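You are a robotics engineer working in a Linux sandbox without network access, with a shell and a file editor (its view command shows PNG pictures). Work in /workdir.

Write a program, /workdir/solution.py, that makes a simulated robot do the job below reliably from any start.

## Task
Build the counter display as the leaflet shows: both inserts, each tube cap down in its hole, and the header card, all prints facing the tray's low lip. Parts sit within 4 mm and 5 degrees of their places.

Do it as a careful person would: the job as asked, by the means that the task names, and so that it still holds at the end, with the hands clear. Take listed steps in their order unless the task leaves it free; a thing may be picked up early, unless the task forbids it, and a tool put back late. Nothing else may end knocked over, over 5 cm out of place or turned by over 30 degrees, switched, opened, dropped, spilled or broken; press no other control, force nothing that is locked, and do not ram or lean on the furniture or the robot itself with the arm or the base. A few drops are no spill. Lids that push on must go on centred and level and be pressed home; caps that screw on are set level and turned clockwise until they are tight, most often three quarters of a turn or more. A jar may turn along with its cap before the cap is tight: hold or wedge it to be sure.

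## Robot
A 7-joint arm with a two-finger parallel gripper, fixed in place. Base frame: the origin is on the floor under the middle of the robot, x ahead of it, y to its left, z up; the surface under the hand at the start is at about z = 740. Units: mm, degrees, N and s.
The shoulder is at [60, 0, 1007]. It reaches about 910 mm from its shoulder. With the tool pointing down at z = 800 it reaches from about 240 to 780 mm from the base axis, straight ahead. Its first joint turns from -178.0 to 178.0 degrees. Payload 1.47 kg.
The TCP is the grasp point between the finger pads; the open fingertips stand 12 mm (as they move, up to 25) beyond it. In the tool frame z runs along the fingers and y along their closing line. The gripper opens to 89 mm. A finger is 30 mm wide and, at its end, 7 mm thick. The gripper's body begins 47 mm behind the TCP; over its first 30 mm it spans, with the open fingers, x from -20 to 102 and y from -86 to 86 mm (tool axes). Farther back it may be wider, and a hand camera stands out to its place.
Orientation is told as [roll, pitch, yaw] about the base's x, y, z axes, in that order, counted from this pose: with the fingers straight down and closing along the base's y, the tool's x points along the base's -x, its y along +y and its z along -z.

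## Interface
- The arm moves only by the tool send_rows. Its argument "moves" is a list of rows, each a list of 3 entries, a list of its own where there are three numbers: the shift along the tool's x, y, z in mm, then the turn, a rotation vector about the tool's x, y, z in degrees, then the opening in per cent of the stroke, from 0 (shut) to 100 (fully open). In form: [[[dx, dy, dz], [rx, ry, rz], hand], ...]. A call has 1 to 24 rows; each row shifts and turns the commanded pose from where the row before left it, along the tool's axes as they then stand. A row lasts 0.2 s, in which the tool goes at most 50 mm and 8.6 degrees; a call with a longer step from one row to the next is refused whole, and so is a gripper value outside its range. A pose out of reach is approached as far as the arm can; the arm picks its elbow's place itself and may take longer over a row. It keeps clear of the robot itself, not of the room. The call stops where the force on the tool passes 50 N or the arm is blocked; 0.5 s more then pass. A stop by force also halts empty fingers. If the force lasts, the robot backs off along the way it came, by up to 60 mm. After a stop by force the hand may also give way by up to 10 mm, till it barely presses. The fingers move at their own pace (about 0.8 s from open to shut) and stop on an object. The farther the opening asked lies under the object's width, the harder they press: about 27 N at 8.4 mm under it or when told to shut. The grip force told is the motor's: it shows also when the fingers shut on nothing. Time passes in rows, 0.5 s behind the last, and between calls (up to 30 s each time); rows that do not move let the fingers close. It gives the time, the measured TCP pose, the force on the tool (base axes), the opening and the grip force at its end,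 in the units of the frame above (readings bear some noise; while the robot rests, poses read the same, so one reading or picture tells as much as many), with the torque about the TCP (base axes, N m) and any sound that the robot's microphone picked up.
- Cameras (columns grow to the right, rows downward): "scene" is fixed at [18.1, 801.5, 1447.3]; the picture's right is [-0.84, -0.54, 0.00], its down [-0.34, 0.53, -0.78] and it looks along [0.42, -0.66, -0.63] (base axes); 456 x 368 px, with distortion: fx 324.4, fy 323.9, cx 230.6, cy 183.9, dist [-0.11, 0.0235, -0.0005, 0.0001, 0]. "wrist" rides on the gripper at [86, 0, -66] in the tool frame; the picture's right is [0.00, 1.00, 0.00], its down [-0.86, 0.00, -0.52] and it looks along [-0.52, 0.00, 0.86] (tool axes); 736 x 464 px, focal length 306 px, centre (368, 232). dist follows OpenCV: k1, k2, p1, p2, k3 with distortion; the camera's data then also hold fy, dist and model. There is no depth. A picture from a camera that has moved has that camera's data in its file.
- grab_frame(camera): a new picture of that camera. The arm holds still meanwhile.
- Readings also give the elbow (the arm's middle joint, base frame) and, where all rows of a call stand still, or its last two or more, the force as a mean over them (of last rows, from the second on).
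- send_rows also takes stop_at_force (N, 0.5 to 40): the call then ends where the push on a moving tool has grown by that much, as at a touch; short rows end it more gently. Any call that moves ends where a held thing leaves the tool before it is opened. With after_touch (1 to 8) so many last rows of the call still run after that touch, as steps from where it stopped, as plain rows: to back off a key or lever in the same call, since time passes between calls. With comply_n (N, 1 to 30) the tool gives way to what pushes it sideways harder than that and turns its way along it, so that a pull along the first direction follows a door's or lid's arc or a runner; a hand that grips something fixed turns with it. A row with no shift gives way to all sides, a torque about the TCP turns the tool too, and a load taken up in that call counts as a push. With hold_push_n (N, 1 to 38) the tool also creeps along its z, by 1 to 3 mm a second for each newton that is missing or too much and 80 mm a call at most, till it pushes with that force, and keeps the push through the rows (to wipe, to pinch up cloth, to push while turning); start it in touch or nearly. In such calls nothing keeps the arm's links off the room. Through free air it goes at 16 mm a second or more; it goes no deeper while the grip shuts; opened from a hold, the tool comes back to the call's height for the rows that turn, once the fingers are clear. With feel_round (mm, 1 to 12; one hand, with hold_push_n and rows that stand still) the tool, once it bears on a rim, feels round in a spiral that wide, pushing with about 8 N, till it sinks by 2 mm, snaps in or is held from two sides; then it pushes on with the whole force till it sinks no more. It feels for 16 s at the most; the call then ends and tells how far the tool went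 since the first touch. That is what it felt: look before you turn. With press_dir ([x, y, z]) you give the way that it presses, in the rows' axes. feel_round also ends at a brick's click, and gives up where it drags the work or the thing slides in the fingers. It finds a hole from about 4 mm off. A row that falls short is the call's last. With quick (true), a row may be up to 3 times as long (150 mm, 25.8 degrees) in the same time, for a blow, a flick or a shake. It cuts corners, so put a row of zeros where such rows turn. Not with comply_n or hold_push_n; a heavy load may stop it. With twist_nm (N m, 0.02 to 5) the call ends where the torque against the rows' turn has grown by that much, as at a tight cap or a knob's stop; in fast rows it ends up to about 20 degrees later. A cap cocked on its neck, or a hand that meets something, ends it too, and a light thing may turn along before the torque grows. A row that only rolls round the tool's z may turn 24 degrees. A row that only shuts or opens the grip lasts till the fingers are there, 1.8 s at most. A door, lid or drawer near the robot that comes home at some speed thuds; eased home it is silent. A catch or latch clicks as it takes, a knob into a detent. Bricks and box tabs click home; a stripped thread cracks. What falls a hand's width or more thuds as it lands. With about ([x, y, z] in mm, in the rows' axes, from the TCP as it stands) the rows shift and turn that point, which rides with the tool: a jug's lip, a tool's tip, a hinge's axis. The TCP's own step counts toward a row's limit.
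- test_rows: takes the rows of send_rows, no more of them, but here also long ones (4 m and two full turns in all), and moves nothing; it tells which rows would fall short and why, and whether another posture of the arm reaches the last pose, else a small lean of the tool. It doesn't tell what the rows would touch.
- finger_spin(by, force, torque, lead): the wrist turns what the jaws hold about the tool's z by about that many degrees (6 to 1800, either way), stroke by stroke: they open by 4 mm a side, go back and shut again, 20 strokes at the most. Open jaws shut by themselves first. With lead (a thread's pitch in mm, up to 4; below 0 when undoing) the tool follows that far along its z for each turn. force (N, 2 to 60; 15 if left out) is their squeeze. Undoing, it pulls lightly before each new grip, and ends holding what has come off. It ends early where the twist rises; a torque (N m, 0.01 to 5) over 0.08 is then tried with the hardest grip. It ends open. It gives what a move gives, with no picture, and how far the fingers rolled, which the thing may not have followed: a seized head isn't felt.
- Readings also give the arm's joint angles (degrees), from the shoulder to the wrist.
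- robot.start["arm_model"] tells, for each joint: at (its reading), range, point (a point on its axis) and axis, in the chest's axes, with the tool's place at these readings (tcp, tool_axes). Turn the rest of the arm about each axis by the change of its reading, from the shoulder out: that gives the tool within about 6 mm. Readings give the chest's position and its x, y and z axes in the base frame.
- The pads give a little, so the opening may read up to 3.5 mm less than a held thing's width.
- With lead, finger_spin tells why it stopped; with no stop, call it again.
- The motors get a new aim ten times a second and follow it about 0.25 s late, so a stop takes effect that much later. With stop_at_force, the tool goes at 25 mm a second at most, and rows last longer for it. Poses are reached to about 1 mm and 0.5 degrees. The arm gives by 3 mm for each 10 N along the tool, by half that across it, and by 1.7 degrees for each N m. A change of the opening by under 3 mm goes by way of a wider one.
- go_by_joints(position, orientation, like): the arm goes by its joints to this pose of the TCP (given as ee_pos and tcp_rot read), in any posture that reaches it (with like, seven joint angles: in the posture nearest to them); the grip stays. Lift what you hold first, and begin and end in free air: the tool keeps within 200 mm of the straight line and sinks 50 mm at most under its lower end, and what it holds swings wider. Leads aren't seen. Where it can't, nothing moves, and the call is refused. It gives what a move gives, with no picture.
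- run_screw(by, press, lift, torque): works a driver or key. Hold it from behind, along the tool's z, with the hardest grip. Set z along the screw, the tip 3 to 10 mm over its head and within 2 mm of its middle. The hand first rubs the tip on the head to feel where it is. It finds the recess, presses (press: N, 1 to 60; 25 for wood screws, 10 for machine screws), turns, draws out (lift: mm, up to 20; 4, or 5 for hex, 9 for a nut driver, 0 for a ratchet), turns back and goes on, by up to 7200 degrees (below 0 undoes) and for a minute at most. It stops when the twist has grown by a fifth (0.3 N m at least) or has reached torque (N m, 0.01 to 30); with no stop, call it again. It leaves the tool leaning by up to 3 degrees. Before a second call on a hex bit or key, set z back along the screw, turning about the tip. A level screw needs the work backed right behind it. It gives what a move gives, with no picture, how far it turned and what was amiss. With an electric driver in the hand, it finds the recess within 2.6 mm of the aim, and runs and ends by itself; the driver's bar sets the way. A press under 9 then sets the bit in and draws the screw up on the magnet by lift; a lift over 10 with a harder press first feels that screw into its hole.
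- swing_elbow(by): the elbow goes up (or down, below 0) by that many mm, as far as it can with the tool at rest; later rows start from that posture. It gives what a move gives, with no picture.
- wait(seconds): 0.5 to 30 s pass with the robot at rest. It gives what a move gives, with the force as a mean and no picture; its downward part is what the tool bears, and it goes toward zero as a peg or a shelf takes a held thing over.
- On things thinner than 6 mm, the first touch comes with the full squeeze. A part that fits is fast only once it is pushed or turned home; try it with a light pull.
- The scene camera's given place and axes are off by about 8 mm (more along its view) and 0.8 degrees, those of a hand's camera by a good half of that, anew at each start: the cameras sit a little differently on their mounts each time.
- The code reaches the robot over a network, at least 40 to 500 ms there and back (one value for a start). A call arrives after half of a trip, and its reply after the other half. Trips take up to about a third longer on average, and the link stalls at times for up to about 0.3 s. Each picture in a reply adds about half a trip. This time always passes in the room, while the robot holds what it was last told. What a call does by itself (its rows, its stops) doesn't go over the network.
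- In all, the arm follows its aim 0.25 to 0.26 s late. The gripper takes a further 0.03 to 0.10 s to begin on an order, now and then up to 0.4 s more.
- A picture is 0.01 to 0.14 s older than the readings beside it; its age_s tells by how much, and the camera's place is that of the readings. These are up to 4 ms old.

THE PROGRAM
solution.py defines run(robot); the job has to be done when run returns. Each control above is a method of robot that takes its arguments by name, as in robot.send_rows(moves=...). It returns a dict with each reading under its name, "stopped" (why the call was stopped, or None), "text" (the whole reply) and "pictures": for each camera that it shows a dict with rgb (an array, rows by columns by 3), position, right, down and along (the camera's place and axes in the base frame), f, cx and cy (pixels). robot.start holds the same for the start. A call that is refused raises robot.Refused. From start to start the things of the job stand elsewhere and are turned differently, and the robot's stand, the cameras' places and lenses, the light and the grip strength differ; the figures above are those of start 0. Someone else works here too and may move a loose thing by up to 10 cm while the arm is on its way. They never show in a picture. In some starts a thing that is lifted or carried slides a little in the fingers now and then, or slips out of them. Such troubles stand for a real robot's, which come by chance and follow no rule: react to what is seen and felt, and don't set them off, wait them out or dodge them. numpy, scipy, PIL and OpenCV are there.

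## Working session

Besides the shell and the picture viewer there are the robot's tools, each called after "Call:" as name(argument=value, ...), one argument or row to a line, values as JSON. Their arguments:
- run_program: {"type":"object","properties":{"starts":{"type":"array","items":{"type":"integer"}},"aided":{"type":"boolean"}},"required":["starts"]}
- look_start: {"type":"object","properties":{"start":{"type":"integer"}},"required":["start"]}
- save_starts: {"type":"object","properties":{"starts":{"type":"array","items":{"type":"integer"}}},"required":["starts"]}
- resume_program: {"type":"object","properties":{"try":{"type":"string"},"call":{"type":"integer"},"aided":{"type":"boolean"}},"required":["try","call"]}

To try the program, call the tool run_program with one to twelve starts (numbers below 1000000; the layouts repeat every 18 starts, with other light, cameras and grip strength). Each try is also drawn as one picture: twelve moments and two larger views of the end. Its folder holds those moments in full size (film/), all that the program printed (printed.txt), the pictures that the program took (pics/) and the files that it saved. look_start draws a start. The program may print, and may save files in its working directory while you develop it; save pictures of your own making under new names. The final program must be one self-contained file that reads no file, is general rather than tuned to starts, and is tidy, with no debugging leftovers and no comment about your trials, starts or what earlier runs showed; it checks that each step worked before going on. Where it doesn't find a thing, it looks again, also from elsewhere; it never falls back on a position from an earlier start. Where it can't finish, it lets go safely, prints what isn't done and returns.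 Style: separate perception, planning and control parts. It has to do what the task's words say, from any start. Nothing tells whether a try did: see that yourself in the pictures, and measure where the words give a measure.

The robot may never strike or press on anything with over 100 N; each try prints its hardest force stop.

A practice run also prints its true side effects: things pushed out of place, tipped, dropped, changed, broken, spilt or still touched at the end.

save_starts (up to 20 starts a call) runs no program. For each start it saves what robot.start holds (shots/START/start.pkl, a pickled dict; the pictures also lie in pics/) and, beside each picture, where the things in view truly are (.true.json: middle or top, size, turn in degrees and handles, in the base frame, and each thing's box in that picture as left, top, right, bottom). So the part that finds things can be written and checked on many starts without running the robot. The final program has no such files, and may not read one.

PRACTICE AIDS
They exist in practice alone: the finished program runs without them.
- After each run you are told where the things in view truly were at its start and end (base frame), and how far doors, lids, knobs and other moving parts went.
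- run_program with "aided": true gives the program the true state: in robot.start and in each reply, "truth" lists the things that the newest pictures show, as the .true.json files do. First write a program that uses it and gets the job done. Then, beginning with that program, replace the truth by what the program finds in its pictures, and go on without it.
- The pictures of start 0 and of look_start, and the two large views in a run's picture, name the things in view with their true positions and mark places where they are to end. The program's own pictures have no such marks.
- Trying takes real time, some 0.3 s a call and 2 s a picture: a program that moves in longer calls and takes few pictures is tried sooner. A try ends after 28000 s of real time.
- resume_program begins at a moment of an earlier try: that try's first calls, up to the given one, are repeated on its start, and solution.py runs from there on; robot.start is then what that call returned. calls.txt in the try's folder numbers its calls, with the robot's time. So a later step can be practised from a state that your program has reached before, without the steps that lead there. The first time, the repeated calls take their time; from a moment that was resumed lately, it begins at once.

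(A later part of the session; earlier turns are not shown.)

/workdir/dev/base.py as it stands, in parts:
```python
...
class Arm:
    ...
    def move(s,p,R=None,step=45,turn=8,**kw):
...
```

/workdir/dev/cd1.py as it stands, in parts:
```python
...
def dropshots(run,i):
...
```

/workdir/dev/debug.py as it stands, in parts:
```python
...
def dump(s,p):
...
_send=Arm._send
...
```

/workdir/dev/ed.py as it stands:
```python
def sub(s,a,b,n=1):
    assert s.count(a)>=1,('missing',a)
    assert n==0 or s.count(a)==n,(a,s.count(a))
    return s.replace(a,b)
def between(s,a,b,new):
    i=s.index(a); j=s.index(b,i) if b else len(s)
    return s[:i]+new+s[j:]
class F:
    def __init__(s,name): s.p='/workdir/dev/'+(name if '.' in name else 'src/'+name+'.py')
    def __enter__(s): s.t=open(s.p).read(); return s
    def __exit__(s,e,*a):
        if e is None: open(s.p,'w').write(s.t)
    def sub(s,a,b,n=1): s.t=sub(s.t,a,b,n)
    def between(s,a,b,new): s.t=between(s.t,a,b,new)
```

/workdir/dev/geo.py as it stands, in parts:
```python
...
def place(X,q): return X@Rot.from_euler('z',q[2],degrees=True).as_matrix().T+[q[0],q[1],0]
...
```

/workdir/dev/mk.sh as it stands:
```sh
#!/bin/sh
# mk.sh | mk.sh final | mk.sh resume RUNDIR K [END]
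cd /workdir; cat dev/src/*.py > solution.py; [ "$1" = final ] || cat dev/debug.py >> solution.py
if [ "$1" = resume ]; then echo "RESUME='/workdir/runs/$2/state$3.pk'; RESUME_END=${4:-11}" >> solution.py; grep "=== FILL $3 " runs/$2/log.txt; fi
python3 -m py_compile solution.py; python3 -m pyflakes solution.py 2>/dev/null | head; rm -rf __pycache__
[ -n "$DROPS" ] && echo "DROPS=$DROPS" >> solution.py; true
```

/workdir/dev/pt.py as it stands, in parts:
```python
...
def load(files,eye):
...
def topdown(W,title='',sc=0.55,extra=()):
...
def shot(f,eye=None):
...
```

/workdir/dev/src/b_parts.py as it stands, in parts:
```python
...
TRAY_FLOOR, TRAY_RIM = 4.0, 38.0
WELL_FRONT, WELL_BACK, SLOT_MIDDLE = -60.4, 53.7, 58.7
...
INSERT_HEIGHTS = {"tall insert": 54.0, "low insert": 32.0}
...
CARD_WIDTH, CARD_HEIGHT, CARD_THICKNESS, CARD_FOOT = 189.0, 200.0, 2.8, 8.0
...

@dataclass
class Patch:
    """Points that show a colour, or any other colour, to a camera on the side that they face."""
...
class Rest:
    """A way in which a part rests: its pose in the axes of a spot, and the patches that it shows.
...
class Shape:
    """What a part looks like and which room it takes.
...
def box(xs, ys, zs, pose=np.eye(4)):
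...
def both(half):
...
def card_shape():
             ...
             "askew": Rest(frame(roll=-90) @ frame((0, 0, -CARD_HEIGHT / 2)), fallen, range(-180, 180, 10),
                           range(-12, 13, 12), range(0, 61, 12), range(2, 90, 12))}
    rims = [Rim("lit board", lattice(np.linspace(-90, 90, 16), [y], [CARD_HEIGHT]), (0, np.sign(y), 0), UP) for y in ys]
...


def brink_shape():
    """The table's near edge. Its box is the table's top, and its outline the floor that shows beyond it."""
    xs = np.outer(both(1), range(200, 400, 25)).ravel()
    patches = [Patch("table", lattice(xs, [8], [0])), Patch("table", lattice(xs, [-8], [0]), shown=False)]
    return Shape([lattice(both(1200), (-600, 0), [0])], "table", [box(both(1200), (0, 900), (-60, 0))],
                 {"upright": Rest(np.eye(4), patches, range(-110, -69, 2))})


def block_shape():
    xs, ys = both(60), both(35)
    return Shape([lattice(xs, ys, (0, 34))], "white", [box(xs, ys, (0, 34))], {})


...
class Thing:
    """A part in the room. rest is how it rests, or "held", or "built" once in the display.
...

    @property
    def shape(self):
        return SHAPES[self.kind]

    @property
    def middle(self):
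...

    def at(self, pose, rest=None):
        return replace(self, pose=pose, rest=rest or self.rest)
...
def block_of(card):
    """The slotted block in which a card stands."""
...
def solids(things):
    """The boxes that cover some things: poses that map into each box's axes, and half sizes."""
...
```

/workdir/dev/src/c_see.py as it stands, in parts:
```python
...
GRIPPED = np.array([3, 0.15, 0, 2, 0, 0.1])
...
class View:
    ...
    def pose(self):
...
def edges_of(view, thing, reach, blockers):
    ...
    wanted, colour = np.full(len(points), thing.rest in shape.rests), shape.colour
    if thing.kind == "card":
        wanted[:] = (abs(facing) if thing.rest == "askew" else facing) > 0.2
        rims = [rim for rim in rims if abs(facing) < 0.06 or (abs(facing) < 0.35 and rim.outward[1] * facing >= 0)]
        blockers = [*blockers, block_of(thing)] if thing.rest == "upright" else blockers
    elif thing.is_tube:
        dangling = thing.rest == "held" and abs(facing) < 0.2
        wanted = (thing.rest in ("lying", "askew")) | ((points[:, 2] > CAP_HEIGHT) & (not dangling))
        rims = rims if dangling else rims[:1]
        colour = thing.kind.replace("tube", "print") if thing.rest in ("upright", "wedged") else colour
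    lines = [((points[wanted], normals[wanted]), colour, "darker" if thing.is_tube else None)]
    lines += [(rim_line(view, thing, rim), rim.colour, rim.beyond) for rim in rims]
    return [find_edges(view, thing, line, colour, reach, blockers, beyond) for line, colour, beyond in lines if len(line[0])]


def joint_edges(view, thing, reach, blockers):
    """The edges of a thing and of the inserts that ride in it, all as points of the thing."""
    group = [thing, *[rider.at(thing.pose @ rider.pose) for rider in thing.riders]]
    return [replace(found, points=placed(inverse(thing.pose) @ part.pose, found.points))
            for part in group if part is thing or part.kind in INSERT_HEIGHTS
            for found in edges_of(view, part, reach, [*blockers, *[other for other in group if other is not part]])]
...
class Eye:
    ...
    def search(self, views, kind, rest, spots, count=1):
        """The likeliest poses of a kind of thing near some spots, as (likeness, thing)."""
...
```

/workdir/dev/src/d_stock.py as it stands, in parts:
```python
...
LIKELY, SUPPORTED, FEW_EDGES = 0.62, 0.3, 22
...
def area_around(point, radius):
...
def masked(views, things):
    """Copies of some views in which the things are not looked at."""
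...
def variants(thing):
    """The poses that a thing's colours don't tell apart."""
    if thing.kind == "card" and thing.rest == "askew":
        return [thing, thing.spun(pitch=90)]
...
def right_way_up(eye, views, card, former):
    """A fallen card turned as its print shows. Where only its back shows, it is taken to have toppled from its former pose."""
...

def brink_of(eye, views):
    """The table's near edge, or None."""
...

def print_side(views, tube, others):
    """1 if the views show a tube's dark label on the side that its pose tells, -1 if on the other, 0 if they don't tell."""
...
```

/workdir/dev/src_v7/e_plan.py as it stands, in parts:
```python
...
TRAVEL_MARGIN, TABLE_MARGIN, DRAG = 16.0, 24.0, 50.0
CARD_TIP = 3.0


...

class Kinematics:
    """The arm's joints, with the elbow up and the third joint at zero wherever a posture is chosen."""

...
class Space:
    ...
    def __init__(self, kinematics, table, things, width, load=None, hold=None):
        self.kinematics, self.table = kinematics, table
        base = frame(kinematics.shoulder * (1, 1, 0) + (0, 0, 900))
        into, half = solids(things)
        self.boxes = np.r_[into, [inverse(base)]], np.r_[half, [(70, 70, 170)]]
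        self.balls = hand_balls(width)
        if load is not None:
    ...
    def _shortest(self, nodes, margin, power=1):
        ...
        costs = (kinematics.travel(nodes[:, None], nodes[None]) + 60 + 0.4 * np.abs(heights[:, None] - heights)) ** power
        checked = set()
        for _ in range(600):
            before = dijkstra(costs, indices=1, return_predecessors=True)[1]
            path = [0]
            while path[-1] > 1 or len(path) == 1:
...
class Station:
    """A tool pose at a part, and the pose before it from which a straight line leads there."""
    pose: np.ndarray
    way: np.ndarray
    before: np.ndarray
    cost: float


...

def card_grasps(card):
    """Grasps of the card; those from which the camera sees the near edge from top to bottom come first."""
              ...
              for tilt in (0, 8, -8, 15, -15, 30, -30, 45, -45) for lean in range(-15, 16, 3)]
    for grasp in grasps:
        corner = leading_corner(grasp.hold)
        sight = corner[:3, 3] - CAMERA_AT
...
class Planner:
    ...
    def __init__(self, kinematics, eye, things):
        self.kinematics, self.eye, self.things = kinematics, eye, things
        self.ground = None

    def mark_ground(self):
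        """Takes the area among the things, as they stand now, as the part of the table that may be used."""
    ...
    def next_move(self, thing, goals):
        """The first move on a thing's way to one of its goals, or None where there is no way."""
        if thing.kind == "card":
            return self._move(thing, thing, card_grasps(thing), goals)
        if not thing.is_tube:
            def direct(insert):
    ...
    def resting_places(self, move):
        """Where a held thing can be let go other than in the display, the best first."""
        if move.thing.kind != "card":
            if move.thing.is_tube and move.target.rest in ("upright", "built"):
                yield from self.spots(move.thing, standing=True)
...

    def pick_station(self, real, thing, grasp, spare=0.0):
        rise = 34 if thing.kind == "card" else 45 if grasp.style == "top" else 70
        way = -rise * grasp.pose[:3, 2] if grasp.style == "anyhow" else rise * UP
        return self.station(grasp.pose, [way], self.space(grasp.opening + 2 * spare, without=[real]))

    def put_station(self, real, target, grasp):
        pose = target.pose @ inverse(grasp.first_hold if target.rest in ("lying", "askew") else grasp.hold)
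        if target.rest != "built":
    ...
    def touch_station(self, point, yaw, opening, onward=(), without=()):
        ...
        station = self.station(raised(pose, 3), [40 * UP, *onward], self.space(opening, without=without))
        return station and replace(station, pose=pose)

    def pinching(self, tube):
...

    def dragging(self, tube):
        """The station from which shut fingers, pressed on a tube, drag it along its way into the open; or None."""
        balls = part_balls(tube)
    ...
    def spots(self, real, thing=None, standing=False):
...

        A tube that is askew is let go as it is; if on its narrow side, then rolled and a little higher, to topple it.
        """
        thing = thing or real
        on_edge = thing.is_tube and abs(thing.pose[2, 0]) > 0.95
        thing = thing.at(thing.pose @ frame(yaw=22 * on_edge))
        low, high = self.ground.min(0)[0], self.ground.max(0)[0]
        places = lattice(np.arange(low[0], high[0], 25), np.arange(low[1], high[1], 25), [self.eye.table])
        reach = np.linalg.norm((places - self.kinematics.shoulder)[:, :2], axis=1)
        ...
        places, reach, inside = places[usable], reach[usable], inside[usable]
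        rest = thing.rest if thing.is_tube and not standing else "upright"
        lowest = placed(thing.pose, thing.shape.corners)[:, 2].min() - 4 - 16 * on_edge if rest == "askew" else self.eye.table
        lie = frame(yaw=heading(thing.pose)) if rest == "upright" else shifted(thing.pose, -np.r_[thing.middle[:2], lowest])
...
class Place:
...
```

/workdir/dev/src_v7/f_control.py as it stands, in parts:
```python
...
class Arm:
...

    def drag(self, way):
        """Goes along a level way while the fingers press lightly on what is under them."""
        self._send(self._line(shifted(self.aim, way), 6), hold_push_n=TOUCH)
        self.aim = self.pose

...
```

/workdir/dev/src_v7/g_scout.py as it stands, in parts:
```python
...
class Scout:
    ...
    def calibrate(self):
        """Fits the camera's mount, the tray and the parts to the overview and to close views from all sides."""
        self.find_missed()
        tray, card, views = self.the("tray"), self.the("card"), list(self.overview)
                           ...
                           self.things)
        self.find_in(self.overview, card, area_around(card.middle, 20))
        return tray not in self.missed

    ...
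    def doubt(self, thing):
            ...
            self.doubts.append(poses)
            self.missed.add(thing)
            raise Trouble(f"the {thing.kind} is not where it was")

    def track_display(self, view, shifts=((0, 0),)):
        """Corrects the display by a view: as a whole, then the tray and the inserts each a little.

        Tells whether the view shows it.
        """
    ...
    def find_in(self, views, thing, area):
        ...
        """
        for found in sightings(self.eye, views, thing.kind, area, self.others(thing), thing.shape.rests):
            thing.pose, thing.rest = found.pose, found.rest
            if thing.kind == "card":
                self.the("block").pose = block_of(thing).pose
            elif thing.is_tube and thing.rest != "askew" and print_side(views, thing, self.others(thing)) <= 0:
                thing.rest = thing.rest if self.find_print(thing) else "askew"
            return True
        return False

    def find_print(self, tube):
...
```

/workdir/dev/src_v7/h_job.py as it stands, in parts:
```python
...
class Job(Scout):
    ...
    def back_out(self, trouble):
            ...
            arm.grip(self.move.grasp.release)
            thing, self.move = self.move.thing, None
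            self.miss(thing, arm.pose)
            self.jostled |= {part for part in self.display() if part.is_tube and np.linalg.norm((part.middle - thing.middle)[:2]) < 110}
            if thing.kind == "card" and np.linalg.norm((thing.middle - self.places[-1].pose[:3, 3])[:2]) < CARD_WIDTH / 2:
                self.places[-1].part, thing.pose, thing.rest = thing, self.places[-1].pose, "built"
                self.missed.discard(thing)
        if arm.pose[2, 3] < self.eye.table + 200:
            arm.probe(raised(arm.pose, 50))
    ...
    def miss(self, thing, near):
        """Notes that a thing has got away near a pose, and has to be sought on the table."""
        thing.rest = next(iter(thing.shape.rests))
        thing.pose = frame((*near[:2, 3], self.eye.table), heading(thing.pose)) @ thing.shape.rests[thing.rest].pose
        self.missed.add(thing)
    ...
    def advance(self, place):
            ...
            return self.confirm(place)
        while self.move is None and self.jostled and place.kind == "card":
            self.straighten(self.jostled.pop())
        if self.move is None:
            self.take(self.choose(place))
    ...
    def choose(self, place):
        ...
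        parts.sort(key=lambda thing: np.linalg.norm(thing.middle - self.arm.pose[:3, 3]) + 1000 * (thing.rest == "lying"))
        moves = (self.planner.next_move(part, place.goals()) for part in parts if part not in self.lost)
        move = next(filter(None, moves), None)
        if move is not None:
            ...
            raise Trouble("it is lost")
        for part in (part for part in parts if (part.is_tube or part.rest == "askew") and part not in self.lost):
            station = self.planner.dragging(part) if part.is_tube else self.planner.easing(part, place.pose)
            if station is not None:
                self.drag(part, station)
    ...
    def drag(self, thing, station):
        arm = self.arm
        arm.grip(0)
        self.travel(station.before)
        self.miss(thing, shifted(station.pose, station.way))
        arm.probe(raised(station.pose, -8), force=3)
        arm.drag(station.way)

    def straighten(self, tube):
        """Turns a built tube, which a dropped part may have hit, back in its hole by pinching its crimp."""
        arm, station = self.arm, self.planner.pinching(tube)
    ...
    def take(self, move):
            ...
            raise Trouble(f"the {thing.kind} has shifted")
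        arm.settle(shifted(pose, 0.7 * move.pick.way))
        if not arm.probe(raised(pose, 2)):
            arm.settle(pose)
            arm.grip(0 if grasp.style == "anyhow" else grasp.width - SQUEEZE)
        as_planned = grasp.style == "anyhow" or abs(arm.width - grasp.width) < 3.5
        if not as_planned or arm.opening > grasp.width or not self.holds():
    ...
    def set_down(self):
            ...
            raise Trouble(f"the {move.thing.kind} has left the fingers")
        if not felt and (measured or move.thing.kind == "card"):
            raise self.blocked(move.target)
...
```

```bash
cd /workdir && python3 - <<'E'
exec(open('/workdir/dev/ed.py').read())
with F('b_parts') as f:
    f.between('def brink_shape','def block_shape','''def brink_shape():
    """An edge of the table, which lies toward +y. Its box is the table's top, and its outline the floor that shows beyond it."""
    xs = range(-125, 126, 25)
    patches = [Patch("table", lattice([0], (8, 30), [0])), Patch("table", lattice(xs, [-8], [0]), shown=False),
               Patch("table", lattice(xs, [8], [0]))]
    return Shape([lattice(both(1500), (-600, 0), [0])], "table", [box(both(1500), (0, 1500), (-60, 0))],
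                 {"upright": Rest(np.eye(4), patches, range(-180, 180, 3))})


''')
    f.sub("range(-12, 13, 12), range(0, 61, 12), range(2, 90, 12))}","range(-12, 13, 12), range(0, 73, 12), range(2, 110, 12))}")
with F('d_stock') as f:
    f.between('def brink_of','def print_side','''def brinks_of(eye, views, ground):
    """The table's near edge and its ends, which are sought outward from the area that the things take."""
    (near, right), (_, left), out = ground.min(0)[0], ground.max(0)[0], np.arange(0, 400, 4)
    lines = ((near - out, [right + 150]), ([near + 150], right - out), ([near + 150], left + out))
    return [brink for xs, ys in lines for likeness, brink in eye.search(views, "brink", "upright", lattice(xs, ys, [eye.table]))
            if likeness > LIKELY]


''')
with F('e_plan') as f:
    f.sub('''CARD_TIP = 3.0
''','''CARD_TIP, OVERHANG = 3.0, 45.0
''')
    f.sub('''class Kinematics:
''','''def cheapest_path(costs, free):
    """The nodes on the cheapest way from node 0 to node 1, or None. A leg is only checked once it lies on such a way."""
    checked = set()
    for _ in range(600):
        before = dijkstra(costs, indices=1, return_predecessors=True)[1]
        path = [0]
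        while path[-1] > 1 or len(path) == 1:
            path.append(before[path[-1]])
        if path[-1] < 0:
            return None
        legs = list(zip(path, path[1:]))
        blocked = [leg for leg in legs if leg not in checked and not free(*leg)]
        if not blocked:
            return path
        checked.update(legs)
        for a, b in blocked:
            costs[a, b] = costs[b, a] = 0
    return None


class Kinematics:
''')
    f.between('''        checked = set()
        for _ in range(600):
            before = dijkstra(costs, indices=1, return_predecessors=True)[1]
            path = [0]''','''@dataclass
class Grasp''','''        path = cheapest_path(costs, lambda a, b: free(kinematics.between(nodes[a], nodes[b], 16)).all())
        return path and nodes[path]


''')
    f.sub('''        base = frame(kinematics.shoulder * (1, 1, 0) + (0, 0, 900))
        into, half = solids(things)
        self.boxes = np.r_[into, [inverse(base)]], np.r_[half, [(70, 70, 170)]]
''','''        base, stand = (inverse(frame(kinematics.shoulder - below * UP)) for below in (107, 367))
        into, half = solids(things)
        self.boxes = np.r_[into, [base, stand]], np.r_[half, [(70, 70, 170), (130, 230, 100)]]
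''')
    f.sub('''    """A tool pose at a part, and the pose before it from which a straight line leads there."""
    pose: np.ndarray
    way: np.ndarray
    before: np.ndarray
    cost: float
''','''    """A tool pose at a part, the posture before it from which a straight line leads there, and the way on.

    Fingers that drag a thing along that way have an opening, and may turn.
    """
    pose: np.ndarray
    way: np.ndarray
    before: np.ndarray
    cost: float
    opening: float = 0.0
    turn: float = 0.0
''')
    f.between('def card_grasps','    for grasp in grasps:\n        corner','''def card_grasp(card, side, along, tilt, lean):
    """A grasp of the card's top. If the hand leans out of the card's plane, the card swings into line as it is lifted."""
    fallen = card.rest == "askew"
    return top_grasp(card, side, along, tilt, lean, 22, (CARD_THICKNESS, 30 + 0.25 * abs(lean) * fallen, 22), 0)


def card_grasps(card):
    """Grasps of the card; those from which the camera sees the near edge from top to bottom come first."""
    leans = range(-40, 41, 10) if card.rest == "askew" else range(-15, 16, 3)
    grasps = [card_grasp(card, side, along, tilt, lean) for side in (0, 180) for along in (25, 45, 65, 0, -30, -60)
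              for tilt in (0, 8, -8, 15, -15, 30, -30, 45, -45) for lean in leans]
''')
    f.sub('''        self.ground = None

''','''        self.ground, self.brinks = None, []

''')
    f.sub('''        """The first move on a thing's way to one of its goals, or None where there is no way."""
        if thing.kind == "card":
            return self._move(thing, thing, card_grasps(thing), goals)
''','''        """The first move on a thing's way to one of its goals, or None where there is no way. A card without goals is laid aside."""
        if thing.kind == "card":
            return self._move(thing, thing, card_grasps(thing), goals or self.spots(thing))
''')
    f.sub('''        if move.thing.kind != "card":
            if move.thing.is_tube''','''        if move.thing.kind != "card" or move.origin.rest == "askew":
            if move.thing.is_tube''')
    f.sub('''    def pick_station(self, real, thing, grasp, spare=0.0):
''','''    def pick_station(self, real, thing, grasp, spare=0.0):
        if thing.kind == "card" and thing.rest == "askew":
            return self.scooping(real, thing, grasp)
''')
    f.sub('''    def put_station(self, real, target, grasp):
''','''    def scooping(self, real, card, grasp):
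        """The station at which a fallen card is taken, or None. Beyond the table's edge a finger may go below its top."""
        brinks = sorted(self.brinks, key=lambda brink: depth_in(brink, card.middle))[:1]
        things = [thing for thing in self.things if thing is not real] + brinks
        space = Space(self.kinematics, self.eye.table - 35 * len(brinks), things, grasp.opening)
        lowest = placed(grasp.pose @ grasp.hold, card.shape.corners)[:, 2].min()
        return self.station(grasp.pose, [-60 * grasp.pose[:3, 2], (self.eye.table + 45 - lowest) * UP], space, least=3)

    def put_station(self, real, target, grasp):
''')
    f.sub('''        return station and replace(station, pose=pose)
''','''        return station and replace(station, pose=pose, opening=opening)
''')
    f.sub('''    def dragging(self, tube):
''','''    def freeing(self, part, place):
        """The station from which a part that can't be taken is dragged to where it can be, or into its place; or None."""
        if part.is_tube:
            return self.dragging(part)
        if part.rest != "askew":
            return None
        return CardSlide(self, part).station() if part.kind == "card" else self.easing(part, place)

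    def dragging(self, tube):
''')
    f.sub('''        A tube that is askew is let go as it is; if on its narrow side, then rolled and a little higher, to topple it.
        """
        thing = thing or real
''','''        A tube that is askew is let go as it is; if on its narrow side, then rolled and a little higher, to topple it.
        The card is let go leaning back, so that it comes to lie with its print up.
        """
        thing = thing or real
        if thing.kind == "card":
            thing = thing.at(frame(thing.middle, heading(thing.pose), roll=-50), "askew")
''')
    f.sub('''        rest = thing.rest if thing.is_tube and not standing else "upright"
''','''        rest = "upright" if standing or thing.kind in INSERT_HEIGHTS else thing.rest
''')
    f.sub('''@dataclass
class Place:''','''class CardSlide:
    """The way along which fingers that press on a fallen card slide it till its top hangs over an edge of the table.

    A stop is the x and y of the card's middle and the azimuth of its top. The card only turns with
    the fingers while it goes along, so a large turn takes several legs.
    """

    OPENING, LEG, TURN_PER_MM, ROOM = 66.0, 200.0, 0.28, 12.0

    def __init__(self, planner, card):
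        self.planner, self.card, self.table = planner, card, planner.eye.table
        self.start = np.r_[card.middle[:2], np.degrees(np.arctan2(card.pose[1, 2], card.pose[0, 2]))]
        self.boxes = solids([thing for thing in planner.things if thing is not card])
        self.flat = frame(CARD_THICKNESS / 2 * UP, -90) @ card.shape.rests["askew"].pose
        self.points = part_balls(card)[:, :3]

    def station(self):
        """The station for the first leg, or None."""
        between = np.random.default_rng(0).uniform((150, -700, -180), (750, 700, 180), (2500, 3))
        between = [stop for stop in between if self._usable(stop)]
        for goal in itertools.islice(self._goals(), 4):
            stops = np.array([self.start, goal, *between])
            lengths, turns = np.linalg.norm(stops[:, None, :2] - stops[:, :2], axis=-1), np.abs(wrapped(stops[:, None, 2] - stops[:, 2]))
            costs = (lengths + self.LEG) * (lengths < self.LEG) * (turns < 5 + self.TURN_PER_MM * lengths)
            path = cheapest_path(costs, lambda a, b: self._first_leg(stops[b]) if a == 0 else self._clear(stops[a], stops[b], self.flat))
            if path is not None:
                return self._first_leg(stops[path[1]])
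        return None

    def _pose(self, stop):
        return frame((*stop[:2], self.table), stop[2])

    def _room(self, stops, lie):
        return gaps(placed(np.array([self._pose(stop) @ lie for stop in stops]), self.points), self.boxes).min(1)

    def _usable(self, stop):
        middle = np.r_[stop[:2], self.table]
        return (300 < np.linalg.norm((middle - self.planner.kinematics.shoulder)[:2]) < 690
                and all(depth_in(brink, middle) > 50 for brink in self.planner.brinks)
                and self._room([stop], self.flat)[0] > 2 * self.ROOM)

    def _goals(self):
        """The stops at which the card can be taken with the camera on either side, the nearest first."""
        stops = [np.r_[middle[:2], heading(brink.pose) - 90] for brink in self.planner.brinks
                 for middle in placed(brink.pose, lattice(range(-1000, 1000, 50), [CARD_HEIGHT / 2 - OVERHANG], [0]))]
        for stop in sorted(filter(self._usable, stops), key=lambda stop: np.linalg.norm((stop - self.start)[:2])):
            lying = self.card.at(self._pose(stop) @ self.flat)
            if all(self.planner.scooping(self.card, lying, card_grasp(lying, side, 45, 0, lean)) for side, lean in ((0, 30), (180, -30))):
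                yield stop

    def _clear(self, start, end, lie):
        """Whether a card that lies in some way keeps its distance from the things on a leg, or at least gets no closer."""
        room = self._room(np.linspace(start, np.r_[end[:2], start[2] + wrapped(end[2] - start[2])], 12), lie)
        return room.min() > min(room[0] - 2, self.ROOM)

    def _first_leg(self, end):
        """The station from which the card goes to a stop, or None. The fingers press where the table bears it."""
        card, planner, turn = self.card, self.planner, wrapped(end[2] - self.start[2])
        if not self._clear(self.start, end, inverse(self._pose(self.start)) @ card.pose):
            return None
        points = placed(card.pose, lattice((0, -55, 55), [0], (100, 22, 178))) + CARD_THICKNESS / 2 * UP
        for point, there in zip(points, placed(self._pose(end) @ inverse(self._pose(self.start)), points)):
            if point[2] < max(self.table + 8, points[:, 2].min() + 3) and all(depth_in(brink, spot) > 40 for brink in planner.brinks
                                                                             for spot in (point, there)):
                stations = [planner.touch_station(point, yaw, self.OPENING, [there - point], [card])
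                            for yaw in self.start[2] + np.arange(0, 360, 90)
                            if planner.touch_station(there, yaw + turn, self.OPENING, without=[card])]
                if any(stations):
                    return replace(min(filter(None, stations), key=lambda station: abs(station.before[6])), turn=turn)
        return None


@dataclass
class Place:''')
    f.sub('''def cheapest_path(''','''def depth_in(brink, point):
    """How far a point is from an edge of the table; below zero beyond it."""
    return (point - brink.pose[:3, 3]) @ brink.pose[:3, 1]


def cheapest_path(''')
with F('f_control') as f:
    f.sub('''    def drag(self, way):
        """Goes along a level way while the fingers press lightly on what is under them."""
        self._send(self._line(shifted(self.aim, way), 6), hold_push_n=TOUCH)
''','''    def drag(self, way, turn):
        """Goes along a level way, and turns, while the upright fingers press lightly on what is under them."""
        self._send(self._line(shifted(self.aim, way) @ frame(yaw=-turn), 9), hold_push_n=TOUCH)
''')
with F('g_scout') as f:
    f.sub('''        """Fits the camera's mount, the tray and the parts to the overview and to close views from all sides."""
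''','''        """Fits the camera's mount, the tray and the parts to the overview and to close views, and finds the table's edges."""
''')
    f.sub('''        self.find_in(self.overview, card, area_around(card.middle, 20))
''','''        self.planner.brinks = brinks_of(self.eye, self.overview, self.planner.ground)
        self.find_in(self.overview, card, area_around(card.middle, 20))
''')
    f.sub('''        for found in sightings(self.eye, views, thing.kind, area, self.others(thing), thing.shape.rests):
            thing.pose, thing.rest = found.pose, found.rest
            if thing.kind == "card":
                self.the("block").pose = block_of(thing).pose
            elif thing.is_tube and thing.rest != "askew" and print_side(views, thing, self.others(thing)) <= 0:
                thing.rest = thing.rest if self.find_print(thing) else "askew"
            return True
        return False
''','''        if thing.kind == "card":
            return self.find_card(views, thing, area)
        for found in sightings(self.eye, views, thing.kind, area, self.others(thing), thing.shape.rests):
            thing.pose, thing.rest = found.pose, found.rest
            if thing.is_tube and thing.rest != "askew" and print_side(views, thing, self.others(thing)) <= 0:
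                thing.rest = thing.rest if self.find_print(thing) else "askew"
            return True
        return False

    def find_card(self, views, card, area):
        """Seeks the card in its block, and then where it may have fallen."""
        for found in sightings(self.eye, views, card.kind, area, self.others(card), ["upright"]):
            card.pose, card.rest, self.the("block").pose = found.pose, found.rest, block_of(found).pose
            return True
        for found in sightings(self.eye, masked(views, self.planner.brinks), card.kind, area, self.others(card), ["askew"]):
            card.pose, card.rest = right_way_up(self.eye, views, found, card.pose).pose, found.rest
            return True
        return False
''')
with F('h_job') as f:
    f.sub('''            thing, self.move = self.move.thing, None
            self.miss(thing, arm.pose)
            self.jostled |= {part for part in self.display() if part.is_tube and np.linalg.norm((part.middle - thing.middle)[:2]) < 110}
            if thing.kind == "card" and np.linalg.norm((thing.middle - self.places[-1].pose[:3, 3])[:2]) < CARD_WIDTH / 2:
                self.places[-1].part, thing.pose, thing.rest = thing, self.places[-1].pose, "built"
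                self.missed.discard(thing)
''','''            thing, thing.pose, self.move = self.move.thing, arm.pose @ self.move.grasp.hold, None
            self.jostled |= self.tubes_near(arm.pose[:3, 3], 110)
            if thing.kind == "card" and np.linalg.norm((thing.pose - self.places[-1].pose)[:2, 3]) < 25:
                self.places[-1].part, thing.pose, thing.rest = thing, self.places[-1].pose, "built"
            else:
                self.miss(thing, arm.pose)
''')
    f.sub('''        thing.rest = next(iter(thing.shape.rests))
''','''        thing.rest = thing.rest if thing.is_fallen_card else next(iter(thing.shape.rests))
''')
    f.sub('''        self.missed.add(thing)

    # ---------------------------------------------------------------- choosing moves
''','''        self.missed.add(thing)

    def tubes_near(self, point, distance):
        return {part for part in self.display() if part.is_tube and np.linalg.norm((part.middle - point)[:2]) < distance}

    # ---------------------------------------------------------------- choosing moves
''')
    f.sub('''        while self.move is None and self.jostled and place.kind == "card":
            self.straighten(self.jostled.pop())
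''','''        if self.move is None and place.kind == "card":
            self.tidy(self.the("card"))
''')
    f.sub('''        moves = (self.planner.next_move(part, place.goals()) for part in parts if part not in self.lost)
''','''        goals = [] if place.kind == "card" and self.jostled else place.goals()
        moves = (self.planner.next_move(part, goals) for part in parts if part not in self.lost)
''')
    f.sub('''        for part in (part for part in parts if (part.is_tube or part.rest == "askew") and part not in self.lost):
            station = self.planner.dragging(part) if part.is_tube else self.planner.easing(part, place.pose)
''','''        for part in (part for part in parts if part not in self.lost):
            station = self.planner.freeing(part, place.pose)
''')
    f.sub('''        arm.grip(0)
        self.travel(station.before)
        self.miss(thing, shifted(station.pose, station.way))
        arm.probe(raised(station.pose, -8), force=3)
        arm.drag(station.way)
''','''        arm.grip(station.opening)
        self.travel(station.before)
        self.miss(thing, shifted(station.pose, station.way))
        arm.probe(raised(station.pose, -8), force=3)
        arm.drag(station.way, station.turn)

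    def tidy(self, card):
        """Straightens the tubes that dropped parts may have hit, before the card is in the way and once it no longer lies on them."""
        touched = self.tubes_near(card.middle, 150) if card.is_fallen_card else set()
        self.jostled |= touched
        while self.jostled and not touched:
            self.straighten(self.jostled.pop())
''')
    f.sub('''        """Turns a built tube, which a dropped part may have hit, back in its hole by pinching its crimp."""''','''        """Turns a built tube back in its hole by pinching its crimp."""''')
    f.sub('''        arm.settle(shifted(pose, 0.7 * move.pick.way))
''','''        arm.settle(shifted(pose, 0.7 * (arm.aim - grasp.pose)[:3, 3]))
''')
    f.sub('''        as_planned = grasp.style == "anyhow" or abs''','''        as_planned = grasp.style == "anyhow" or thing.is_fallen_card or abs''')
    f.sub('''        if thing.kind == "card":
            self.measure_hold(self.look(), GRIPPED)
''','''        if thing.kind == "card" and move.origin.rest == "upright":
            self.measure_hold(self.look(), GRIPPED)
''')
    f.sub('''        if not felt and (measured or move.thing.kind == "card"):''','''        if not felt and (measured or (move.thing.kind == "card" and move.target.rest == "upright")):''')
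with F('b_parts') as f:
    f.sub('''    def at(self, pose, rest=None):''','''    @property
    def is_fallen_card(self):
        return self.kind == "card" and self.rest == "askew"

    def at(self, pose, rest=None):''')
with F('d_stock') as f: f.sub('if thing.kind == "card" and thing.rest == "askew":','if thing.is_fallen_card:')
with F('e_plan') as f:
    f.sub('if thing.kind == "card" and thing.rest == "askew":','if thing.is_fallen_card:')
    f.sub('''    fallen = card.rest == "askew"
    return top_grasp(card, side, along, tilt, lean, 22, (CARD_THICKNESS, 30 + 0.25 * abs(lean) * fallen, 22), 0)''','''    return top_grasp(card, side, along, tilt, lean, 22, (CARD_THICKNESS, 30 + 0.25 * abs(lean) * card.is_fallen_card, 22), 0)''')
    f.sub('if card.rest == "askew" else range(-15','if card.is_fallen_card else range(-15')
    f.sub('move.origin.rest == "askew":','move.origin.is_fallen_card:')
    f.sub('''        return path and nodes[path]
''','''        return None if path is None else nodes[path]
''')
E
dev/mk.sh
cat > dev/cd5.py <<'E'
__name__='x'
exec(open('/workdir/dev/cd1.py').read())
import os
run=sys.argv[1]; ims=[]
for i in map(int,sys.argv[2:]):
    F=dropshots(run,i); v0=shot(F[0]); eye=v0.eye; st=pickle.load(open(f'/workdir/runs/{run}_start{i}/state10.pk','rb'))
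    over=[shot(f'/workdir/runs/{run}_start{i}/p{k:03d}.pkl',eye) for k in range(7)]
    t0=time.time(); brinks=brinks_of(eye,over,st['ground'])
    print(i,'brinks',[(b.pose[:2,3].round().tolist(),round(heading(b.pose),1)) for b in brinks],'%.1fs'%(time.time()-t0))
    views=[shot(f,eye) for f in F[-11:-7]]; T=[t for f in F for t in pickle.load(open(f,'rb'))['truth'] if t['kind']=='card'][-1]
    things=[t for t in views[0].things if t.kind!='card']; cache=f'/tmp/card_{run}_{i}.pk'
    if not os.path.exists(cache):
        found=sightings(eye,masked(views,brinks),'card',area_around(v0.held.middle,190),things,['askew'])
        pickle.dump(right_way_up(eye,views,found[0],v0.held.pose).pose,open(cache,'wb'))
    c=Thing('card',pickle.load(open(cache,'rb')),'askew')
    print('   err',c.middle-T['centre'],'yaw %.0f'%wrapped(heading(c.pose)-T['yaw']),'tilt %.0f/%d'%(np.degrees(np.arccos(c.pose[2,2])),T['tilt']))
    things.append(c); P=Planner(Kinematics((60,0,1007)),eye,things); P.ground,P.brinks=st['ground'],brinks
    tray=[t for t in things if t.kind=='tray'][0]; place=Place('card',tray,frame((0,SLOT_MIDDLE,TRAY_FLOOR)),34)
    trail=[placed(c.pose,part_balls(c)[:,:3])]
    for step in range(9):
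        near=any(t.is_tube and np.linalg.norm((t.middle-c.middle)[:2])<150 for t in things)
        t0=time.time(); m=P.next_move(c,[] if near else place.goals()); t1=time.time()
        if m:
            print('   MOVE near',near,'->',m.target.rest,m.target.middle.round(),'cost %d/%d/%d'%(m.grasp.cost,m.pick.cost,m.put.cost),'tool z',m.grasp.pose[:3,2],'hold',leading_corner(m.grasp.hold)[:3,3].round(),'%.1fs'%(t1-t0),flush=True)
            if m.target.rest=='built': break
            c.pose=frame((*m.target.middle[:2],eye.table+1.4),heading(m.target.pose))@c.shape.rests['askew'].pose
        else:
            s=P.freeing(c,place.pose)
            if s is None: print('   STUCK %.1fs'%(time.time()-t1),flush=True); break
            print('   drag near',near,'at',(s.pose[:3,3]-c.middle).round(),'way',s.way.round(),'turn %.0f j7 %.0f'%(s.turn,s.before[6]),'%.1fs %.1fs'%(t1-t0,time.time()-t1),flush=True)
            p=s.pose[:3,3]; q=frame(p+s.way,s.turn)@frame(-p)@c.pose; mid=placed(q,c.shape.middle[None])[0]
            c.pose=frame((*mid[:2],eye.table+1.4),np.degrees(np.arctan2(q[1,2],q[0,2]))-90)@c.shape.rests['askew'].pose
        trail.append(placed(c.pose,np.r_[np.linspace((-94,0,0),(-94,0,200),20),np.linspace((94,0,0),(94,0,200),20),np.linspace((-94,0,200),(94,0,200),60),np.linspace((-94,0,0),(94,0,0),12)]))
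    trail+=[placed(b.pose,lattice(range(-1200,1200,15),[0],[0])) for b in brinks]
    cv2.imwrite(f'/tmp/cd5_{i}.png',topdown([t for t in things if t.kind not in('card','obstacle')],str(i),0.33,trail))
E
(python3 dev/cd5.py 039 0 1 2 3 4 5 > /tmp/a.txt 2>&1 & python3 dev/cd5.py 039 6 7 8 9 10 11 > /tmp/b.txt 2>&1; wait; cat /tmp/a.txt /tmp/b.txt)
```

```text
0 brinks [([204.0, -243.0], np.float64(-89.8)), ([387.0, -537.0], np.float64(-0.2)), ([386.0, 735.0], np.float64(-179.9))] 0.1s
   err [-0.    0.    0.93] yaw -0 tilt 78/78
   MOVE near True -> askew [ 437. -170.  810.] cost 70/0/63 tool z [ 0.69 -0.62 -0.38] hold [ 70.   0. 202.] 3.2s
   drag near False at [ 0.  0. 21.] way [  90. -178.    0.] turn -60 j7 20 1.0s 0.4s
   drag near False at [ 0.  0. 21.] way [-102.   13.    0.] turn -29 j7 -22 0.7s 0.3s
   drag near False at [ 0.  0. 21.] way [-166.   -8.    0.] turn -47 j7 1 1.0s 0.3s
   MOVE near False -> built [467. 146. 844.] cost 190/0/42 tool z [ 0.87  0.   -0.5 ] hold [ 70.   0. 202.] 1.7s
1 brinks [([352.0, -287.0], np.float64(-89.6)), ([538.0, -536.0], np.float64(-0.2)), ([539.0, 737.0], np.float64(-179.9))] 0.1s
   err [ 0.08 -0.23  1.15] yaw -0 tilt 79/79
   MOVE near True -> askew [ 615. -186.  810.] cost 265/17/31 tool z [-0.04 -0.93 -0.37] hold [161.   0. 115.] 2.7s
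   drag near False at [ 0.  0. 21.] way [ -62. -190.    0.] turn 58 j7 -36 0.6s 0.3s
   drag near False at [ 0.  0. 21.] way [-109.  -56.    0.] turn 39 j7 -22 1.8s 0.3s
   drag near False at [ 0.  0. 21.] way [98. 32.  0.] turn 24 j7 17 1.9s 0.3s
   drag near False at [ 0.  0. 21.] way [-133.   14.    0.] turn 42 j7 2 1.7s 0.3s
   MOVE near False -> built [491.  -0. 844.] cost 190/0/30 tool z [ 0.87  0.01 -0.5 ] hold [ 70.   0. 202.] 1.7s
2 brinks [([351.0, -253.0], np.float64(-89.9)), ([532.0, -584.0], np.float64(-0.0)), ([532.0, 688.0], np.float64(-179.9))] 0.2s
   err [-0.59 -0.29  0.77] yaw 0 tilt 68/68
   MOVE near True -> askew [ 607. -150.  810.] cost 218/18/50 tool z [ 0.05 -0.62 -0.78] hold [  4.   0. 205.] 3.1s
   drag near False at [ 0.  0. 21.] way [-145.   98.    0.] turn 22 j7 83 1.1s 0.4s
   drag near False at [ 0.  0. 21.] way [-43. 126.   0.] turn -20 j7 -21 1.8s 0.4s
   drag near False at [ 0.  0. 21.] way [ -0. 127.   0.] turn -33 j7 18 2.2s 0.4s
   MOVE near False -> built [578.  69. 845.] cost 303/12/23 tool z [ 0.09  0.9  -0.43] hold [-46.   0. 203.] 1.8s
3 brinks [([352.0, -165.0], np.float64(-90.2)), ([525.0, -434.0], np.float64(0.1)), ([528.0, 835.0], np.float64(179.9))] 0.2s
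   err [-0.65  0.08  0.56] yaw -0 tilt 55/55
   MOVE near True -> askew [528. -40. 810.] cost 38/11/73 tool z [ 0.81 -0.14 -0.57] hold [  4.   0. 205.] 3.6s
   drag near False at [ 0.  0. 21.] way [  50. -137.    0.] turn 42 j7 25 1.2s 0.4s
   drag near False at [ 0.  0. 21.] way [  13. -109.    0.] turn 26 j7 -31 2.9s 0.2s
   drag near False at [ 0.  0. 21.] way [-184.  -30.    0.] turn 51 j7 23 1.8s 0.2s
   MOVE near False -> built [681. 230. 844.] cost 190/0/50 tool z [ 0.87 -0.   -0.5 ] hold [ 70.   0. 202.] 1.6s
4 brinks [([254.0, -192.0], np.float64(-90.0)), ([433.0, -486.0], np.float64(-0.2)), ([433.0, 786.0], np.float64(-180.0))] 0.1s
   err [ 0.03 -0.31 -0.14] yaw -0 tilt 38/38
   MOVE near True -> askew [408. -22. 810.] cost 10/2/36 tool z [ 0.01 -0.62 -0.79] hold [ 70.   0. 202.] 4.8s
   drag near False at [ 0.  0. 21.] way [ -46. -137.    0.] turn 32 j7 25 1.9s 0.5s
   drag near False at [ 0.  0. 21.] way [  20. -129.    0.] turn 33 j7 -31 3.1s 0.4s
   drag near False at [ 0.  0. 21.] way [-1. 53.  0.] turn 19 j7 12 2.0s 0.5s
   drag near False at [ 0.  0. 21.] way [ -72. -107.    0.] turn 35 j7 -1 2.0s 0.3s
   MOVE near False -> built [497. 197. 845.] cost 190/0/41 tool z [ 0.87  0.   -0.5 ] hold [ 70.   0. 202.] 1.7s
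5 brinks [([254.0, -195.0], np.float64(-89.6)), ([437.0, -487.0], np.float64(-0.2)), ([436.0, 786.0], np.float64(180.0))] 0.1s
   err [ 0.08  0.37 -0.22] yaw 0 tilt 90/90
   drag near True at [ 37. -39.   9.] way [112.  31.   0.] turn 9 j7 42 0.8s 0.4s
   drag near False at [ 0.  0. 21.] way [ -43. -183.    0.] turn 22 j7 39 0.6s 0.5s
   drag near False at [ 0.  0. 21.] way [ -33. -189.    0.] turn 55 j7 0 1.4s 0.4s
   drag near False at [ 0.  0. 21.] way [-134.   13.    0.] turn 39 j7 19 1.9s 0.3s
   drag near False at [ 0.  0. 21.] way [-197.   -2.    0.] turn 11 j7 -26 1.6s 0.4s
   MOVE near False -> built [526. 194. 844.] cost 190/0/40 tool z [ 0.87  0.01 -0.5 ] hold [ 70.   0. 202.] 1.8s
6 brinks [([206.0, -194.0], np.float64(-91.8)), ([416.0, -488.0], np.float64(-0.3)), ([416.0, 787.0], np.float64(-179.9))] 0.2s
   err [ 0.64 -1.33 -1.64] yaw 0 tilt 91/91
   drag near False at [ 0.  0. 21.] way [ -24. -142.    0.] turn 18 j7 22 0.9s 0.4s
   drag near False at [ 0.  0. 21.] way [-143.  -74.    0.] turn -41 j7 -9 1.0s 0.5s
   drag near False at [ 0.  0. 21.] way [-171.   68.    0.] turn -38 j7 19 1.0s 0.5s
   drag near False at [ 0.  0. 21.] way [  93. -126.    0.] turn -49 j7 -42 1.3s 0.5s
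   MOVE near False -> built [616. 127. 844.] cost 206/0/33 tool z [ 0.73  0.47 -0.5 ] hold [ 30.   0. 202.] 1.3s
7 brinks [([305.0, -253.0], np.float64(-89.9)), ([502.0, -536.0], np.float64(-0.2)), ([502.0, 736.0], np.float64(-180.0))] 0.1s
   err [0.12 0.48 1.02] yaw 0 tilt 48/48
   MOVE near True -> askew [ 477. -178.  810.] cost 26/3/44 tool z [ 0.11 -0.73 -0.67] hold [ 30.   0. 202.] 3.5s
   drag near False at [ 0.  0. 21.] way [-105.   60.    0.] turn -37 j7 -32 0.8s 0.3s
   MOVE near False -> built [510.  25. 844.] cost 206/0/66 tool z [ 0.41  0.76 -0.5 ] hold [ 30.   0. 202.] 1.5s
8 brinks [([401.0, -253.0], np.float64(-89.8)), ([604.0, 738.0], np.float64(180.0))] 0.2s
   err [-0.44 -0.01  0.67] yaw -0 tilt 34/34
   MOVE near True -> askew [ 554. -199.  810.] cost 30/2/42 tool z [-0.15 -0.54 -0.83] hold [ 74.   0. 194.] 4.5s
   drag near False at [ 0.  0. 21.] way [-69.  42.   0.] turn 16 j7 39 0.7s 0.2s
   drag near False at [ 0.  0. 21.] way [  12. -191.    0.] turn 56 j7 25 1.1s 0.2s
   drag near False at [ 0.  0. 21.] way [ 99. -71.   0.] turn 31 j7 40 2.1s 0.3s
   drag near False at [ 0.  0. 21.] way [-54.  68.   0.] turn 24 j7 10 2.2s 0.3s
   drag near False at [ 0.  0. 21.] way [-85.  -1.   0.] turn 24 j7 -13 2.1s 0.3s
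   MOVE near False -> built [601.  86. 845.] cost 190/0/33 tool z [ 0.87  0.   -0.5 ] hold [ 70.   0. 202.] 2.6s
9 brinks [([303.0, -162.0], np.float64(-89.2)), ([496.0, -435.0], np.float64(-0.1)), ([498.0, 834.0], np.float64(-179.9))] 0.2s
   err [0.23 0.53 1.18] yaw 0 tilt 90/90
   drag near False at [ 0.  0. 21.] way [ -53. -147.    0.] turn 16 j7 -11 1.9s 0.3s
   drag near False at [ 0.  0. 21.] way [ -47. -193.    0.] turn -30 j7 40 1.4s 0.3s
   MOVE near False -> built [546. 288. 844.] cost 190/0/44 tool z [ 0.87  0.01 -0.5 ] hold [ 70.   0. 202.] 1.6s
10 brinks [([402.0, -208.0], np.float64(-89.8)), ([577.0, -486.0], np.float64(-0.2)), ([577.0, 786.0], np.float64(180.0))] 0.1s
   err [ 0.34 -0.21  0.51] yaw 0 tilt 72/72
   STUCK 0.2s
11 brinks [([353.0, -288.0], np.float64(-89.9)), ([567.0, -819.0], np.float64(-35.6)), ([569.0, 687.0], np.float64(-180.0))] 0.1s
   err [-0.07 -0.32  0.73] yaw 0 tilt 90/90
   MOVE near False -> built [640.  78. 844.] cost 190/20/25 tool z [ 0.25  0.84 -0.48] hold [ 70.   0. 202.] 1.1s
```

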